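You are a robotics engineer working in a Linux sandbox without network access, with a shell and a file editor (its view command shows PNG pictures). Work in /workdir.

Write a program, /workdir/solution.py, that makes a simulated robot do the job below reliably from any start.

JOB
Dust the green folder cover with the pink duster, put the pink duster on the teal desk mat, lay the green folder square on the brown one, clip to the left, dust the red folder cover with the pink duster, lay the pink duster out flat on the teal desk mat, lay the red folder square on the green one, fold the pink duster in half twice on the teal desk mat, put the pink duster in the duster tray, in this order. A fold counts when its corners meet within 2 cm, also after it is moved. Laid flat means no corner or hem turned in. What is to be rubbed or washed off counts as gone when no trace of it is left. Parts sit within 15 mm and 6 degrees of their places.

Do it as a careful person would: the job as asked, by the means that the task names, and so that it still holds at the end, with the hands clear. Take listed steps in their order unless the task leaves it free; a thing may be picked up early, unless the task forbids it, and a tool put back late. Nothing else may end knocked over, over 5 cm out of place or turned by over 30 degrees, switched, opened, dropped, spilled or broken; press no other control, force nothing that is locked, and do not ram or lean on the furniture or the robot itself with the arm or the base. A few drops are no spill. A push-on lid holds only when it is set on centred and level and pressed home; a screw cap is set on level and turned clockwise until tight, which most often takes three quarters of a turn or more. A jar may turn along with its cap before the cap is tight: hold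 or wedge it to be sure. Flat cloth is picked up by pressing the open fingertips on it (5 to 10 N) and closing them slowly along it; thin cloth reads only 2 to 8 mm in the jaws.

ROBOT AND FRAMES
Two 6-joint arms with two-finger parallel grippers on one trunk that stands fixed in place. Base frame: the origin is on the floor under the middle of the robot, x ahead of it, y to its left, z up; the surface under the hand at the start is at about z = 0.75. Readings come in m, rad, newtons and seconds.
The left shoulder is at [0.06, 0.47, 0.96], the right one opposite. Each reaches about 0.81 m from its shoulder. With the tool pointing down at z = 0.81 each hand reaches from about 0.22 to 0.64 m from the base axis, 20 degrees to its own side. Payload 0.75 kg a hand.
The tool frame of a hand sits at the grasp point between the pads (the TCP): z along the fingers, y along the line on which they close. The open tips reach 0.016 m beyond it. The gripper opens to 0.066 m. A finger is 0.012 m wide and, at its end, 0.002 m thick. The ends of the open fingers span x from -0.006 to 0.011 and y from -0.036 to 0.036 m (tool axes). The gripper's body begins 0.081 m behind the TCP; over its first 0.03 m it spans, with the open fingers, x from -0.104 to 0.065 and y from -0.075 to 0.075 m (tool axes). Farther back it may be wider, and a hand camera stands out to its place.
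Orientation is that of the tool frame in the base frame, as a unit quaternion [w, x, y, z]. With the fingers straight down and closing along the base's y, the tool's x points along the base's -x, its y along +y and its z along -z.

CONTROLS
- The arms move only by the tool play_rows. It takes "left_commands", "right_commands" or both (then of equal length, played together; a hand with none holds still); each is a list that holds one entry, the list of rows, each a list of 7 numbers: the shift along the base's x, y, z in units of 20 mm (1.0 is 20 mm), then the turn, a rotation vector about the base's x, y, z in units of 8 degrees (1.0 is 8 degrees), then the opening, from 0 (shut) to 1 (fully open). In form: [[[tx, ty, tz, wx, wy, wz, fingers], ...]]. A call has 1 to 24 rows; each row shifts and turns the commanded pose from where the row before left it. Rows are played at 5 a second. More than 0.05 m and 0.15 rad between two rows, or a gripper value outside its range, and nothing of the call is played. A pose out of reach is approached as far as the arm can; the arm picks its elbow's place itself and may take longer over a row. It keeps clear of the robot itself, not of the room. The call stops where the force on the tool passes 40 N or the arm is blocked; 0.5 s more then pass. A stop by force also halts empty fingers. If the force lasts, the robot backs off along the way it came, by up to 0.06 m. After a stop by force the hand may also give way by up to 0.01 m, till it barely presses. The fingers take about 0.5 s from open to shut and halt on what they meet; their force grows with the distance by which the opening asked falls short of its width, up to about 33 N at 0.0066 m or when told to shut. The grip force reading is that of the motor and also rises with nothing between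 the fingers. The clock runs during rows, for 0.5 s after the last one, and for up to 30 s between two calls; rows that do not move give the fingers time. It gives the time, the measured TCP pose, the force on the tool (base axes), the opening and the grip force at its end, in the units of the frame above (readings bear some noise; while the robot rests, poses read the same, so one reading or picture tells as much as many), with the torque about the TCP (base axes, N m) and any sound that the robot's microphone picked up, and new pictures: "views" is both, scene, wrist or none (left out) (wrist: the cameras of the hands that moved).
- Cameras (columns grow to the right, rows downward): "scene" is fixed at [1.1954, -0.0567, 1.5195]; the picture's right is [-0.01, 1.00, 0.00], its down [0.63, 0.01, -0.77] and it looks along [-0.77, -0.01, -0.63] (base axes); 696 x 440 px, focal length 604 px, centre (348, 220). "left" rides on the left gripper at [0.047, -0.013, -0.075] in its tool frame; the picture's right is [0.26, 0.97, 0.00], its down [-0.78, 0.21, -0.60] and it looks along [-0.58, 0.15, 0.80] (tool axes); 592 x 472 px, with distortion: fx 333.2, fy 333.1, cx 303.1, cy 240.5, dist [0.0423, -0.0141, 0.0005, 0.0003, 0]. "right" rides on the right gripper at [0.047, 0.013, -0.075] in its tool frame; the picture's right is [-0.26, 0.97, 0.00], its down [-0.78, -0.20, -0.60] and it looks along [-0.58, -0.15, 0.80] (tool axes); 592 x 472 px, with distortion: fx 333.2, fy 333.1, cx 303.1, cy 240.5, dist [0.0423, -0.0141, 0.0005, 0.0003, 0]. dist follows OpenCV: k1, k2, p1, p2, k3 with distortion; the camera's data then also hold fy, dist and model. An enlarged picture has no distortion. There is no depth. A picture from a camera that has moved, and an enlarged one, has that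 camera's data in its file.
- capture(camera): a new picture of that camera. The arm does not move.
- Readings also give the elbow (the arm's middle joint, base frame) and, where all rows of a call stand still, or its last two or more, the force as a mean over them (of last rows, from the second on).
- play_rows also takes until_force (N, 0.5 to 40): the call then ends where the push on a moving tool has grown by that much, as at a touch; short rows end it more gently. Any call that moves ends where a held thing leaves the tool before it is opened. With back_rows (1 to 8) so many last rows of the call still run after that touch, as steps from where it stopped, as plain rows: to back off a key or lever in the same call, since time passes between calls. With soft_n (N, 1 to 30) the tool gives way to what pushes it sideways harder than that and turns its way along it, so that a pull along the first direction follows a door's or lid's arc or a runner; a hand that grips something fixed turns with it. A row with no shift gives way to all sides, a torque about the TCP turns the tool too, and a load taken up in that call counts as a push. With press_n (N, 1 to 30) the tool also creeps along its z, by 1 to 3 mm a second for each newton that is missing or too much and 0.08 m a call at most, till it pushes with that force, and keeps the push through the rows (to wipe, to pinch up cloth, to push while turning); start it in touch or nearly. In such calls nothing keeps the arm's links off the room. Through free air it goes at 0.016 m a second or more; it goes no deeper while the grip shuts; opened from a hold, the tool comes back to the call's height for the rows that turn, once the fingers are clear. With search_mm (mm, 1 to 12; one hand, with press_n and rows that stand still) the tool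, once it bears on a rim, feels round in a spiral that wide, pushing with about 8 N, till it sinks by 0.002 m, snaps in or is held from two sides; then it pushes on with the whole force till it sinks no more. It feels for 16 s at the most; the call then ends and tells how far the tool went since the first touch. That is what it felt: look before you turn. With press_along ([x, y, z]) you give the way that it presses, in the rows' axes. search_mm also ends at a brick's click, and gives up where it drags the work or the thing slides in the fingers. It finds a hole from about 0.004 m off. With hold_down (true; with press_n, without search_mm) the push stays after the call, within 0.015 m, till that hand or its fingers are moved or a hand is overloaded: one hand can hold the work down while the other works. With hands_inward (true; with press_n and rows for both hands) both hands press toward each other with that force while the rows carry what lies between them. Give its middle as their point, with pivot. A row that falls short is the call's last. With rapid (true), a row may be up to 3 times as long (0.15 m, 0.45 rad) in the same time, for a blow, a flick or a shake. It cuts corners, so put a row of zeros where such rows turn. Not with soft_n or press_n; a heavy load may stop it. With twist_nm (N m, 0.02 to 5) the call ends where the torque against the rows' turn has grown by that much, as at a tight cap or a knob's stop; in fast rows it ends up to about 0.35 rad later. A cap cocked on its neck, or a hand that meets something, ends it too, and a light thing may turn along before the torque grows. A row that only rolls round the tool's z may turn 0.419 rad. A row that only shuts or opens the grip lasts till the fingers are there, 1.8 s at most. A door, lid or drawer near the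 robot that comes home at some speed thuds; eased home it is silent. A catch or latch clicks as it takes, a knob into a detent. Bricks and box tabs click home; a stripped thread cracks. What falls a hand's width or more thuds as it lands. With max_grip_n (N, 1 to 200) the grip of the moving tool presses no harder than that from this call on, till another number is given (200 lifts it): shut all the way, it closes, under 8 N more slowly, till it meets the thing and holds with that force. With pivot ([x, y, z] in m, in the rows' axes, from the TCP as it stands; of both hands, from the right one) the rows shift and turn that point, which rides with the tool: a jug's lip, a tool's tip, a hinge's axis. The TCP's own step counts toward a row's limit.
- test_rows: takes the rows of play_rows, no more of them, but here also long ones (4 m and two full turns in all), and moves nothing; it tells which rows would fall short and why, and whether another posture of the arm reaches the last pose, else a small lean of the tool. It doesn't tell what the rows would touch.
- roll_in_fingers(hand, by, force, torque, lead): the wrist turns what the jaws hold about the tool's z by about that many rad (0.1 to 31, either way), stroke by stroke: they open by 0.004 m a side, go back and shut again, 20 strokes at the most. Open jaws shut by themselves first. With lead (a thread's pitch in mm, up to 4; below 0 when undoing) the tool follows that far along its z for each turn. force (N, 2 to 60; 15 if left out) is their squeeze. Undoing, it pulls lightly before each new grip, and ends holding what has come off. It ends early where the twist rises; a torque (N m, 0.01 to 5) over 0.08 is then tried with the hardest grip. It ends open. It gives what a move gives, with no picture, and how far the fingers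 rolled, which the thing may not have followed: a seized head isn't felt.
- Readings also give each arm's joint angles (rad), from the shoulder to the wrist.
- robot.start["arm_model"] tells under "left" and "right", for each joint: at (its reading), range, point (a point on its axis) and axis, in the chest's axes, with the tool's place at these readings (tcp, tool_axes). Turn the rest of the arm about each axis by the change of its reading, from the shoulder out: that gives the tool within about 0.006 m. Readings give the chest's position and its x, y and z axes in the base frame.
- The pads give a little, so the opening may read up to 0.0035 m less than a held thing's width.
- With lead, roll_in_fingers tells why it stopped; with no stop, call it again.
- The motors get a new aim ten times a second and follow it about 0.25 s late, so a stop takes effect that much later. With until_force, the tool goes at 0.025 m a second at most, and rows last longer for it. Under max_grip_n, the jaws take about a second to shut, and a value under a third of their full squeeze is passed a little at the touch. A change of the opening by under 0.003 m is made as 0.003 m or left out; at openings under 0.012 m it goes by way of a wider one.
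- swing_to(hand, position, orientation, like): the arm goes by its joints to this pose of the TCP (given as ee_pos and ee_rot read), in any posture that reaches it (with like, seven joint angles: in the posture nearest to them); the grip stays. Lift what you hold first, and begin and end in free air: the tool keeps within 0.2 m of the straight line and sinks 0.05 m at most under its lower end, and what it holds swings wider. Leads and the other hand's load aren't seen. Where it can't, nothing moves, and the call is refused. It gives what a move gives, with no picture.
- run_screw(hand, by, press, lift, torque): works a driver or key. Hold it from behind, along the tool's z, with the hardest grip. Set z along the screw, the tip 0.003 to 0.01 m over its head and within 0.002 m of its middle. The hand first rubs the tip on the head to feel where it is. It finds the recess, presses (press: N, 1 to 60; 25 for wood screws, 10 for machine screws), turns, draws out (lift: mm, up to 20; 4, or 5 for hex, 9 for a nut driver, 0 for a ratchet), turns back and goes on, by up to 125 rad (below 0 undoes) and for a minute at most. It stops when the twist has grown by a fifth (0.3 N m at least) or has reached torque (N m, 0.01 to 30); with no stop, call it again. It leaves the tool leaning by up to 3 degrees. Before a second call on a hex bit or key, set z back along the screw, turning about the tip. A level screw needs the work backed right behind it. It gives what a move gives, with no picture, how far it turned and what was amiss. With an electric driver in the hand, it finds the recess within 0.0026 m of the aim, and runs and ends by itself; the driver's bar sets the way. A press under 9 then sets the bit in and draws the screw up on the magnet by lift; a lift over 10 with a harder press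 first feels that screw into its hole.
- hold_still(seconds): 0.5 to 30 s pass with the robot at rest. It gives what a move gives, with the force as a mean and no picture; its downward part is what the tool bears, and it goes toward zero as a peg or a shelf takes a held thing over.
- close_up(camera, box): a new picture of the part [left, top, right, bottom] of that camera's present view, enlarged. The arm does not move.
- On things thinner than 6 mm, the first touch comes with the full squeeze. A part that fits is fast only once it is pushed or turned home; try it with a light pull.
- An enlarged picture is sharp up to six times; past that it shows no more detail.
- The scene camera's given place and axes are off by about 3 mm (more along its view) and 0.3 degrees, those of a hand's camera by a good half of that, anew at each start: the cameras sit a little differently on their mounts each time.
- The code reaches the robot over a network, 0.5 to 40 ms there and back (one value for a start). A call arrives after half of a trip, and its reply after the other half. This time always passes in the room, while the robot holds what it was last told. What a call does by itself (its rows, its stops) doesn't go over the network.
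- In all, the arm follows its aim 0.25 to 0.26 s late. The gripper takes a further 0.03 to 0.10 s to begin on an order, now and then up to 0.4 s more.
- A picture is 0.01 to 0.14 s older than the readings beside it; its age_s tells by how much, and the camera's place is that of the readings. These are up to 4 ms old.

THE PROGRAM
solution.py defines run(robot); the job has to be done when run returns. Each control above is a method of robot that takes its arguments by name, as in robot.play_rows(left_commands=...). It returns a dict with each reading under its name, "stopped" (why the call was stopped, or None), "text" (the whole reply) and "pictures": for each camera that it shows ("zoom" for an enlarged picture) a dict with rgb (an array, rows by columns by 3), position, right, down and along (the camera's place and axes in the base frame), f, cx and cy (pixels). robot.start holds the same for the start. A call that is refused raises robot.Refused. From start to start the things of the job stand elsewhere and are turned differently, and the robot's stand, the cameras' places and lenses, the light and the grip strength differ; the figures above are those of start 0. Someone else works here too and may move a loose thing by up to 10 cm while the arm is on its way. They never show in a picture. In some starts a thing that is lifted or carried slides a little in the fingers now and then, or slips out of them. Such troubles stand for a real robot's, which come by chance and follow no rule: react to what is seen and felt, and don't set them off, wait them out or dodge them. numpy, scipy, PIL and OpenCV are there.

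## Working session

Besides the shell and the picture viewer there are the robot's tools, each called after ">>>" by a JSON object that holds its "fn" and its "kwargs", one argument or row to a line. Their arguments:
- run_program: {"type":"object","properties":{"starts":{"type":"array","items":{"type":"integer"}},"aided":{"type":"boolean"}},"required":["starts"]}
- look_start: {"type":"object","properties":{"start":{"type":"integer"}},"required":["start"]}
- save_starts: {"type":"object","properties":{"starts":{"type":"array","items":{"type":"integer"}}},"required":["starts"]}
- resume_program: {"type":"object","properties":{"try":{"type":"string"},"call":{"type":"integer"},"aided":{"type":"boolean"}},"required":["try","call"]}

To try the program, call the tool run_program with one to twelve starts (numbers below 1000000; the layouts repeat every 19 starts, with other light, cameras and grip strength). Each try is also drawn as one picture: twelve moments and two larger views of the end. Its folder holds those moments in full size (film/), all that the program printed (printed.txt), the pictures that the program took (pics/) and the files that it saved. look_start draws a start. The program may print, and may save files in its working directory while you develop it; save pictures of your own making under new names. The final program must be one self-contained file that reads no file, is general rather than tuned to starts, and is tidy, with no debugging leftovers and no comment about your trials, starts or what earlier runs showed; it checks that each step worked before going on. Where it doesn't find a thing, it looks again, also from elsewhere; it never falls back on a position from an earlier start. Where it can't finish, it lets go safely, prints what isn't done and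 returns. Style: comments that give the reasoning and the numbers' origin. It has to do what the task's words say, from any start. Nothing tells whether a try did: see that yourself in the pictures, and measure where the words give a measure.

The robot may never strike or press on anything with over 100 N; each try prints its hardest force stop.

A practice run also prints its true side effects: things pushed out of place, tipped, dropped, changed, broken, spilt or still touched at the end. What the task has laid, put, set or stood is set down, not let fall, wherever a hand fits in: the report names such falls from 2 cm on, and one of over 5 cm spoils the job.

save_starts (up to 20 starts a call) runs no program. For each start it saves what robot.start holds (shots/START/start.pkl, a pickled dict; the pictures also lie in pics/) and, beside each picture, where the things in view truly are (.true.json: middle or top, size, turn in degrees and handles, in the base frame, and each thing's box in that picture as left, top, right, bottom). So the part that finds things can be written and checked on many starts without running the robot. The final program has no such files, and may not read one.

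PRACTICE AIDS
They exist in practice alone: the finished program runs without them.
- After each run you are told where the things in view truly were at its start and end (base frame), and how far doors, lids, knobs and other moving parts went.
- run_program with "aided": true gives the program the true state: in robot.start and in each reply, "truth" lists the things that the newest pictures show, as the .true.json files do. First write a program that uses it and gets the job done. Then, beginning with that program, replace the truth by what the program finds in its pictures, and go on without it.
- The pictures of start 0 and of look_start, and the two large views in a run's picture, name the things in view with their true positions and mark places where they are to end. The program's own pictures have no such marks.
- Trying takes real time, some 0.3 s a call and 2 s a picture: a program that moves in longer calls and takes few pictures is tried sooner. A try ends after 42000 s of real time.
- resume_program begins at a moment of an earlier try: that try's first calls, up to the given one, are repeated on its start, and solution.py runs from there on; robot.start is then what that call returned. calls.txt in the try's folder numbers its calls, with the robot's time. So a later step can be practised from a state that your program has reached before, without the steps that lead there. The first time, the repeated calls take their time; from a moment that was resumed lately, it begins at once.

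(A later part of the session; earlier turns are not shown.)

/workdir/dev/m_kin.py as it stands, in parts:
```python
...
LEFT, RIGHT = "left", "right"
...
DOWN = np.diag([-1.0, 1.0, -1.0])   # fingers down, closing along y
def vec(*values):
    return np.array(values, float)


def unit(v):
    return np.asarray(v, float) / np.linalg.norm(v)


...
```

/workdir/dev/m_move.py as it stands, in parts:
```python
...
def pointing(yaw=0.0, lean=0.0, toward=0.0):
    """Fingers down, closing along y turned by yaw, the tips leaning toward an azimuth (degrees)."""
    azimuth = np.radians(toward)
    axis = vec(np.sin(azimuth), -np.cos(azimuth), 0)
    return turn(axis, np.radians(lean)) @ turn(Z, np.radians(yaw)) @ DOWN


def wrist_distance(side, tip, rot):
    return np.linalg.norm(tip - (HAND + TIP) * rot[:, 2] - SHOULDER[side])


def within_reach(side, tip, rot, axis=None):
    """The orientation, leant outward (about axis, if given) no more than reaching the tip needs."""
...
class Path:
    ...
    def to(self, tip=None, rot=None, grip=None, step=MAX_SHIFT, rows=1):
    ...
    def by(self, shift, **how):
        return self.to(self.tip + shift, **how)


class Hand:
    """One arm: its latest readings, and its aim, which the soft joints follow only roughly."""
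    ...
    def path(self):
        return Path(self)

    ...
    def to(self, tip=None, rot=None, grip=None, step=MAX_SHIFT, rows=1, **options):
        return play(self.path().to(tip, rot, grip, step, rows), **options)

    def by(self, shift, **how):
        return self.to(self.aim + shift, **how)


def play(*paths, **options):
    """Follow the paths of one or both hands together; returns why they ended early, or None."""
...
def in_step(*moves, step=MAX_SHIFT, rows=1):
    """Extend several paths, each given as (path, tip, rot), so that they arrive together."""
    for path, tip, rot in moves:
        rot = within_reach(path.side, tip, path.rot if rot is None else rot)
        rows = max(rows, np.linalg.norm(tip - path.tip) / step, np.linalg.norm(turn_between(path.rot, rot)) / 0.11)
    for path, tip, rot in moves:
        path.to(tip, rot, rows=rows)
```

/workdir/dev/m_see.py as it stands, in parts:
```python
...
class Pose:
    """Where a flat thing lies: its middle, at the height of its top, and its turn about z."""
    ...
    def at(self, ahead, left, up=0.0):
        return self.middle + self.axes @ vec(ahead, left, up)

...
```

View /workdir/start0/pics/000_scene.png

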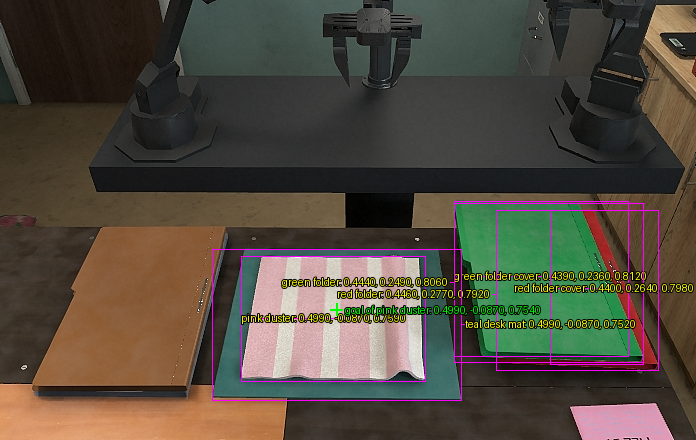

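```bash
cd /workdir; cat shots/0/pics/000_scene.true.json | head -c 5000; echo; cat runs/006_start0/printed.txt | cut -c1-200 | head -60; cat runs/006_start0/calls.txt | cut -c1-160 | head -20; ls runs/006_start0 runs/006_start0/pics
```

```text
{"time_s": 0.0, "things": [{"name": "pink duster", "centre": [0.499, -0.087, 0.759], "corners": [[0.633, -0.233, 0.757], [0.633, 0.045, 0.757], [0.365, 0.058, 0.758], [0.364, -0.234, 0.757]], "top_z": 0.778, "own_corners": [[0.365, 0.058, 0.758], [0.364, -0.234, 0.757], [0.633, -0.233, 0.757], [0.633, 0.045, 0.757]], "lies_open": 0.99, "box": [241, 256, 425, 381]}, {"name": "green folder cover", "centre": [0.439, 0.236, 0.812], "handles": [[0.35, 0.131, 0.812]], "moves": "turns", "axis": [-1.0, 0.03, 0.0], "pivot": [0.447, 0.343, 0.813], "now": -0.0, "shut_open": [0.0, 182.0], "box": [454, 201, 628, 356]}, {"name": "teal desk mat", "top": [0.499, -0.087, 0.754], "size": [0.37, 0.33], "yaw": -90.0}, {"name": "green folder", "centre": [0.444, 0.249, 0.806], "size": [0.233, 0.365, 0.014], "yaw": -92.0, "tilt": 0, "foot_top_z": [0.799, 0.813], "box": [454, 203, 643, 362]}, {"name": "red folder cover", "centre": [0.44, 0.264, 0.798], "handles": [[0.349, 0.161, 0.798]], "moves": "turns", "axis": [-1.0, 0.05, 0.0], "pivot": [0.45, 0.371, 0.799], "now": -0.0, "shut_open": [0.0, 182.0], "box": [550, 210, 643, 364]}, {"name": "red folder", "centre": [0.446, 0.277, 0.792], "size": [0.233, 0.365, 0.014], "yaw": -93.0, "tilt": 0, "foot_top_z": [0.785, 0.799], "box": [496, 210, 658, 370]}, {"name": "teal desk mat", "centre": [0.499, -0.087, 0.752], "size": [0.37, 0.33, 0.004], "yaw": -90.0, "tilt": 0, "foot_top_z": [0.75, 0.754], "box": [212, 249, 461, 400]}]}
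T0 7278.166266679764
park:226 rt=9 t=2.4 l tip=[ 299  400 1022] e=[-1  0  2] lean=0 F=[ 5 -2  3] w=66.0 g=0 
park:226 rt=9 t=2.4 r tip=[ 298 -398 1027] e=[-2  2  7] lean=1 F=[6 2 2] w=66.0 g=0 
pinch2:230 rt=26 t=6.0 l tip=[390  30 757] e=[0 2 8] lean=1 F=[-2  3 13] w=49.9 g=0 
pinch2:230 rt=26 t=6.0 r tip=[ 387 -208  758] e=[-2 -4  9] lean=1 F=[-2 -3  6] w=49.1 g=0 
pinch2:232 rt=141 t=11.6 l tip=[389  23 758] e=[-1 -5  9] lean=2 F=[-2  2 10] w=7.3 g=7 
pinch2:232 rt=141 t=11.6 r tip=[ 385 -200  758] e=[-4  4  9] lean=1 F=[-2  0  4] w=3.7 g=33 
expA:239 rt=165 t=13.6 l tip=[ 431   21 1022] e=[ -9  -7 -15] lean=17 F=[-6  2 -6] w=5.9 g=3 
expA:239 rt=165 t=13.6 r tip=[ 430 -197 1037] e=[-9  7  0] lean=1 F=[-10  -4  -6] w=3.7 g=33 
 cloth [[410, 27, 1001], [409, -199, 1021], [424, -238, 820], [400, 43, 809]] 0.17 1.048
expA:247 rt=237 t=17.8 l tip=[591 310 819] e=[-3  1  6] lean=1 F=[-12   4   9] w=3.7 g=33 
expA:247 rt=237 t=17.8 r tip=[540 115 895] e=[-4 -4 -8] lean=55 F=[-11 -11   2] w=4.0 g=33 
expA:251 rt=287 t=20.3 l tip=[298 308 816] e=[ 4 -1  3] lean=1 F=[ 6 -3  5] w=3.7 g=33 
expA:251 rt=287 t=20.3 r tip=[243 116 890] e=[ -1  -3 -13] lean=39 F=[ 2 12 -3] w=4.0 g=33 
    green folder [0.444, 0.249, 0.806] -92.0 0 None
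expA:251 rt=308 t=21.6 l tip=[293 173 817] e=[-1  4  4] lean=1 F=[-4  6  8] w=3.7 g=33 
expA:251 rt=308 t=21.6 r tip=[240 -21 901] e=[-4  0 -2] lean=40 F=[ 2 11 -3] w=4.0 g=33 
    green folder [0.444, 0.249, 0.806] -92.0 0 None
expA:251 rt=355 t=24.1 l tip=[584 159 817] e=[-10 -10   4] lean=8 F=[-13   6   8] w=3.7 g=33 
expA:251 rt=355 t=24.1 r tip=[536 -25 898] e=[-8 -4 -5] lean=40 F=[-11  -9   0] w=4.0 g=33 
    green folder [0.444, 0.249, 0.806] -92.0 0 None
expA:251 rt=385 t=25.5 l tip=[592 288 816] e=[ -2 -21   3] lean=2 F=[ 6 -7  8] w=3.7 g=33 
expA:251 rt=385 t=25.5 r tip=[539 114 894] e=[-5 -5 -9] lean=54 F=[-14 -15   0] w=4.0 g=33 
    green folder [0.444, 0.249, 0.806] -92.0 0 None
expA:251 rt=411 t=26.7 l tip=[596 248 816] e=[2 9 3] lean=1 F=[-12   8   8] w=3.7 g=33 
expA:251 rt=411 t=26.7 r tip=[538  49 882] e=[ -6   0 -21] lean=39 F=[10 11 -3] w=4.0 g=33 
    green folder [0.445, 0.249, 0.806] -92.0 0 None
expA:251 rt=451 t=29.1 l tip=[299 237 817] e=[ 5 -2  4] lean=1 F=[ 6 -4  5] w=3.7 g=33 
expA:251 rt=451 t=29.1 r tip=[242  46 897] e=[-2 -3 -6] lean=40 F=[ 4 10 -3] w=4.0 g=33 
    green folder [0.444, 0.249, 0.806] -92.0 0 None
expA:256 rt=509 t=33.0 l tip=[ 621   20 1012] e=[ -9  -8 -15] lean=50 F=[-15   9  -3] w=3.7 g=33 
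expA:256 rt=509 t=33.0 r tip=[ 621 -196 1024] e=[-8  8 -3] lean=27 F=[-17  -8  -7] w=3.7 g=33 
 cloth [[614, 21, 983], [605, -195, 1001], [678, -227, 815], [645, 49, 801]] 0.22 1.037
expA:261 rt=556 t=36.6 l tip=[390  24 759] e=[ 0 -4 -3] lean=1 F=[ 10 -14   0] w=3.5 g=33 
expA:261 rt=556 t=36.6 r tip=[ 383 -198  763] e=[-6  6  1] lean=1 F=[ 8 10 -5] w=4.0 g=33 
 cloth [[374, 38, 756], [371, -207, 757], [622, -230, 765], [604, 55, 757]] 0.93 0.775
expA:262 rt=600 t=39.6 l tip=[383  33 821] e=[ -7   5 -21] lean=2 F=[ 0 -1 -4] w=49.9 g=0 
expA:262 rt=600 t=39.6 r tip=[ 378 -209  836] e=[-11  -5  -6] lean=2 F=[-2 -1 -5] w=49.5 g=0 
park:226 rt=611 t=42.2 l tip=[ 301  398 1020] e=[ 1 -2  0] lean=0 F=[ 5 -1  3] w=49.9 g=0 
park:226 rt=611 t=42.2 r tip=[ 295 -400 1021] e=[-5  0  1] lean=1 F=[ 0  0 -4] w=49.5 g=0 
 cloth [[368, 60, 758], [363, -212, 759], [622, -231, 765], [604, 55, 757]] 0.95 0.778
1 2.4 s play_rows
2 6.0 s play_rows
3 6.0 s close_up
4 11.6 s play_rows
5 11.6 s close_up
6 13.6 s play_rows
7 13.6 s close_up
8 17.8 s play_rows
9 17.8 s close_up
10 20.3 s play_rows
11 20.3 s close_up
12 21.6 s play_rows
13 21.7 s close_up
14 24.1 s play_rows
15 24.1 s close_up
16 25.5 s play_rows
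17 25.5 s close_up
18 26.7 s play_rows
19 26.7 s close_up
20 29.1 s play_rows
runs/006_start0:
calls.txt
film
film.png
log.pkl
pics
printed.txt
solution.py

runs/006_start0/pics:
000_left.json
000_left.png
000_right.json
000_right.png
000_scene.json
000_scene.png
004_zoom.json
004_zoom.png
007_zoom.json
007_zoom.png
009_zoom.json
009_zoom.png
012_zoom.json
012_zoom.png
014_zoom.json
014_zoom.png
016_zoom.json
016_zoom.png
019_zoom.json
019_zoom.png
021_zoom.json
021_zoom.png
023_zoom.json
023_zoom.png
026_zoom.json
026_zoom.png
028_zoom.json
028_zoom.png
031_zoom.json
031_zoom.png
035_zoom.json
035_zoom.png
036_zoom.json
036_zoom.png
```

```bash
cd /workdir; cat > dev/m_dbg.py <<'EOF'


import time, pickle, sys
np.set_printoptions(precision=4,suppress=True,linewidth=200)
LOG=[]; T0=time.time(); LAST={}
def note(*a):
    with open('trace.txt','a') as f: print(*a,file=f)
def mm(v): return np.round(np.asarray(v)*1000).astype(int).tolist()
def trace(h,l,options):
    s=h.side; LAST.update(l)
    LOG.append((s,h.aim,h.aim_rot,{k:v for k,v in l.items() if k!='pictures'},options)); pickle.dump(LOG,open('log.pkl','wb'))
    f=sys._getframe(2)
    while f.f_code.co_name in('to','by','play'): f=f.f_back
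    extra=(l['stopped'] or '')[:90]+' '.join(x[:110] for x in l['text'].split('\n') if 'reach' in x or 'sound' in x or 'heard' in x)
    note(f"{f.f_code.co_name[:10]}:{f.f_lineno} t={l['time_s']:.1f} {s[0]} {mm(h.tip)} e={mm(h.tip-h.aim)} ln={np.degrees(np.arccos(-h.rot[2,2])):.0f} F={np.round(h.force).astype(int).tolist()} w={h.width*1000:.1f} g={l[s+'_grasp_force']:.0f} {extra}".replace(', ',' '))
def zoom(robot,c,r=.15):
    if 'cam' not in LAST: LAST['cam']=robot.start['pictures']['scene'] if 'scene' in robot.start.get('pictures',{}) else robot.capture(camera='scene')['pictures']['scene']
    p=LAST['cam']
    d=np.array(c)-p['position']; a=d@p['along']; u=p['cx']+p['f']*(d@p['right'])/a; v=p['cy']+p['f']*(d@p['down'])/a; k=p['f']*r/a
    return robot.close_up(camera='scene',box=[int(max(0,u-k)),int(max(0,v-k*.63)),int(min(696,u+k)),int(min(440,v+k*.63))])
def truth(reply,name):
    return [t for t in reply['truth'] if t['name']==name and 'centre' in t][0]
KEYS={(444,249):0,(444,271):1,(463,272):2,(436,216):3,(386,151):4,(399,188):5,(411,171):6,(458,252):7,(439,227):8,(451,164):9,(385,102):10,(504,257):11,(481,257):12,(499,256):13,(402,167):14,(439,226):15,(424,273):16,(491,262):17,(459,271):18}
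EOF
cat > dev/t5.py <<'EOF'
def setup(robot):
    global L,R,G,C,RB,oc
    RB=robot
    L,R=Hand(robot,LEFT),Hand(robot,RIGHT)
    d=truth(robot.start,'pink duster'); g=truth(robot.start,'green folder')
    G=np.array(g['centre']); G[2]=.813; oc=np.array(d['own_corners']); C=np.array(d['centre'])
    return KEYS[(int(round(G[0]*1000)),int(round(G[1]*1000)))]
def cloth(tag,c=None,r=.26):
    t=[t for t in zoom(RB,C if c is None else c,r)['truth'] if t['name']=='pink duster']
    if not t: note('##',tag,'not seen'); return None
    t=t[0]; o=np.array(t['own_corners']); note('##',tag,str(mm(o)).replace(', ',' '),t['lies_open'],t['top_z'])
    return o
def park():
    play(L.path().to(vec(.3,.4,1.02),DOWN),R.path().to(vec(.3,-.4,1.02),DOWN))
def descend(targets,**o):
    play(*[h.path().to(t+.07*Z,r,w).to(t+.025*Z,r,step=.025) for h,t,r,w in targets],**o)
    for h,t,r,w in targets: h.aim=h.tip-.003*Z
    play(*[h.path().to(t-.001*Z,r,step=.012) for h,t,r,w in targets],**o)
def pinch(targets,press=5):
    descend(targets,views='wrist')
    hs=[t[0] for t in targets]
    play(*[h.path().to(rows=4).to(grip=0) for h in hs],press_n=press)
    play(*[h.path().by(.02*Z,step=.01) for h in hs],views='wrist')
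    return all(h.width>.002 for h in hs)
def both(*way,step=.035,**o):
    a,b=L.path(),R.path()
    for w in way: in_step((a,w[0],w[2] if len(w)>2 else None),(b,w[1],w[3] if len(w)>2 else None),step=step)
    return play(a,b,**o)
def near_pinch(oc,w,d,s,press):
    left=unit((oc[0]-oc[1])*vec(1,1,0)); ahead=np.cross(left,Z); yaw=np.degrees(np.arctan2(ahead[1],ahead[0]))
    A=oc[0]+ahead*(d-w/2)-left*s; B=oc[1]+ahead*(d-w/2)+left*s; A[2]=B[2]=.759
    RA=within_reach(LEFT,A+.03*Z,pointing(yaw-90),ahead); RBb=within_reach(RIGHT,B+.03*Z,pointing(yaw+90),ahead)
    return pinch([(L,A,RA,w),(R,B,RBb,w)],press),A,B
RL,RR=pointing(-90),pointing(90)
def release(hs,w):
    play(*[h.path().to(grip=w) for h in hs]); play(*[h.path().by(.07*Z,step=.02) for h in hs])
def full(w,d,s,press,drag,hrel,pk):
    park()
    ok,A,B=near_pinch(oc,w,d,s,press); cloth('pinch')
    if not ok: return 'pinch0'
    span=.297-2*s
    A=vec(C[0]-.145+d,C[1]+span/2,.759); B=vec(A[0],C[1]-span/2,.759); n=.27-d
    f=lambda x,z:(A+vec(x,0,z),B+vec(x,0,z),RL,RR)
    both(f(.08,n+.04),f(n-.02+drag,n+.04)); cloth('hang',C+.12*Z,.35)
    both(f(n-.02+drag,n+.015),f(n-.05+drag*.6,n-.03),f(n-.09,n-.06),step=.025); cloth('land',C+.1*Z,.35)
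    both(f(.03,.015),f(0,0),step=.025); cloth('laid')
    release([L,R],w+.01); park(); o=cloth('flat')
    # fold 1
    ok,A,B=near_pinch(o,w,d,s,press); cloth('pinch1')
    if not ok: return 'pinch1'
    A=vec(C[0]-.15,C[1]+span/2,.759); B=vec(A[0],C[1]-span/2,.759)
    both(f(.02,.06),f(0.02,.14),step=.025); o=cloth('drag')
    def tgt(o):
        a=o[3]+vec(-d,-s,0); b=o[2]+vec(-d,s,0); a[2]=b[2]=.759; return a,b
    a,b=tgt(o)
    both((a+vec(-.04,0,.11),b+vec(-.04,0,.11),RL,RR),(a+vec(0,0,.07),b+vec(0,0,.07),RL,RR),(a+vec(0,0,.035),b+vec(0,0,.035),RL,RR),step=.02); o=cloth('over')
    a,b=tgt(o)
    both((a+hrel*Z-(L.tip-L.aim),b+hrel*Z-(R.tip-R.aim)),step=.012,views='wrist'); cloth('down')
    release([L,R],w+.01); park(); o=cloth('fold1')
    note('## gaps1',mm(o[0]-o[3]),mm(o[1]-o[2]))
    # fold 2
    far=(o[1]+o[2])/2; farl=(o[0]+o[3])/2
    P=vec(far[0]-.06,far[1]+d-w/2,.761); Q=vec(farl[0]-.06,farl[1]-d,.765)
    ok=pinch([(R,P,DOWN,w)],press); cloth('pinch2')
    if not ok: return 'pinch2'
    n=Q[1]-P[1]
    play(R.path().to(P+vec(0,.15*n,.07),DOWN,step=.025).to(P+vec(0,.5*n,.115),DOWN,step=.025)); cloth('mid2')
    play(R.path().to(Q+vec(0,-.15*n,.08),DOWN,step=.025).to(Q+.05*Z,DOWN,step=.02).to(Q+.03*Z,DOWN,step=.02)); o=cloth('over2')
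    farl=(o[0]+o[3])/2; Q=vec(farl[0]-.06,farl[1]-d,.765)
    R.to(Q+hrel*Z-(R.tip-R.aim),step=.012,views='wrist'); cloth('down2')
    release([R],w+.01); park(); o=cloth('fold2')
    gap=lambda o:max(np.linalg.norm(a-b) for a in o for b in o)
    note('## gaps2',mm(o-o.mean(0)),mm(gap(o))); g2=gap(o)
    m=o.mean(0)
    P=vec(m[0]-pk[0],o[:,1].min()-pk[2]+pk[1]/2,.763)
    Rl=within_reach(LEFT,P+.03*Z,DOWN,Y)
    if wrist_distance(LEFT,P,Rl)>.592: Rl=DOWN
    ok=pinch([(L,P,Rl,pk[1])],press+2); cloth('pinch3')
    if not ok: return 'pinch3'
    play(L.path().to(P+vec(0,-.04,.1),step=.025).to(P+vec(0,-.04,.22),step=.03)); cloth('hang3',C+.1*Z,.3)
    T=G+vec(.0,.05,.01)
    play(L.path().to(T+vec(0,-.12,.16),DOWN).to(T+vec(0,-.09,.09),step=.02).to(T,step=.02)); cloth('laid3',G,.2)
    release([L],pk[1]+.01); park(); o=cloth('end',G,.2)
    note('## gaps3',mm(o-o.mean(0)),mm(gap(o)))
    return mm([g2,gap(o)])
def wipe_test(w,d,s):
    park(); zoom(RB,G,.24)
    ok,A,B=near_pinch(oc,w,d,s,5)
    if not ok: return 'pinch0'
    both((A+vec(.05,0,.28),B+vec(.05,0,.28)))
    off=vec(-.05,-.19,.09); Rb=pointing(90,40,60)
    loops=[[(.15,.06),(-.15,.06),(-.15,-.08),(.15,-.08),(.15,.06),(.15,-.01),(-.15,-.01)],
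           [(.17,.085),(-.17,.085),(-.17,-.11),(.17,-.11),(.17,.085),(-.17,.085),(-.17,-.11),(.17,-.11),(.17,.085)],
           [(.17,.04),(-.17,.04),(-.17,-.01),(.17,-.01),(.17,-.06),(-.17,-.06)]]
    Gp=Pose(*G,np.radians(truth(RB.start,'green folder')['yaw']+90))
    for loop in loops:
        pts=[Gp.at(u,v) for u,v in loop]
        both((pts[0]+.2*Z,pts[0]+off+.12*Z,RL,Rb),(pts[0]+.03*Z,pts[0]+off,RL,Rb),step=.045)
        both((pts[0]-(L.tip-L.aim)*Z-.004*Z,pts[0]+off,RL,Rb),step=.015); dz=L.aim[2]-G[2]
        for p in pts[1:]:
            if both((p+dz*Z,p+off,RL,Rb)): return 'stop'
        r=zoom(RB,G,.3); note('##',truth(r,'green folder')['centre'])
        both((L.aim+.24*Z,R.aim+.15*Z),(A+vec(0,-.03,.3),B+vec(0,-.03,.3),RL,RR),step=.045)
        zoom(RB,G,.24)
def run(robot):
    s=setup(robot)
    V={0:(.045,.035,.018,5,.04,.004,(.05,.055,.045)),
       1:(.035,.025,.018,5,.04,.004,(.05,.045,.035)),
       2:(.055,.04,.018,5,.04,.004,(.03,.06,.045)),
       3:(.04,.045,.018,5,.04,.004,(.065,.066,.05)),
       4:(.03,.02,.015,5,.06,.004,(.05,.04,.03)),
       5:(.045,.035,.012,3,.08,.010,(.03,.055,.04)),
       6:(.045,.03,.025,7,.06,.0,(.05,.066,.04)),
       10:(.045,.035,.018,5,.02,.004,(.05,.055,.045)),
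       13:(.045,.035,.018,5,.02,.004,(.05,.055,.045)),
       8:(.05,.03,.018,5,.04,.010,(.03,.05,.035))}
    print(full(*V[s]) if s in V else wipe_test(*{7:(.045,.035,.018),15:(.05,.05,.03)}[s]))
EOF
cat dev/m_kin.py dev/m_move.py dev/m_see.py dev/m_dbg.py dev/t5.py > solution.py; python -c "import solution"
```

```text
(no output)
```

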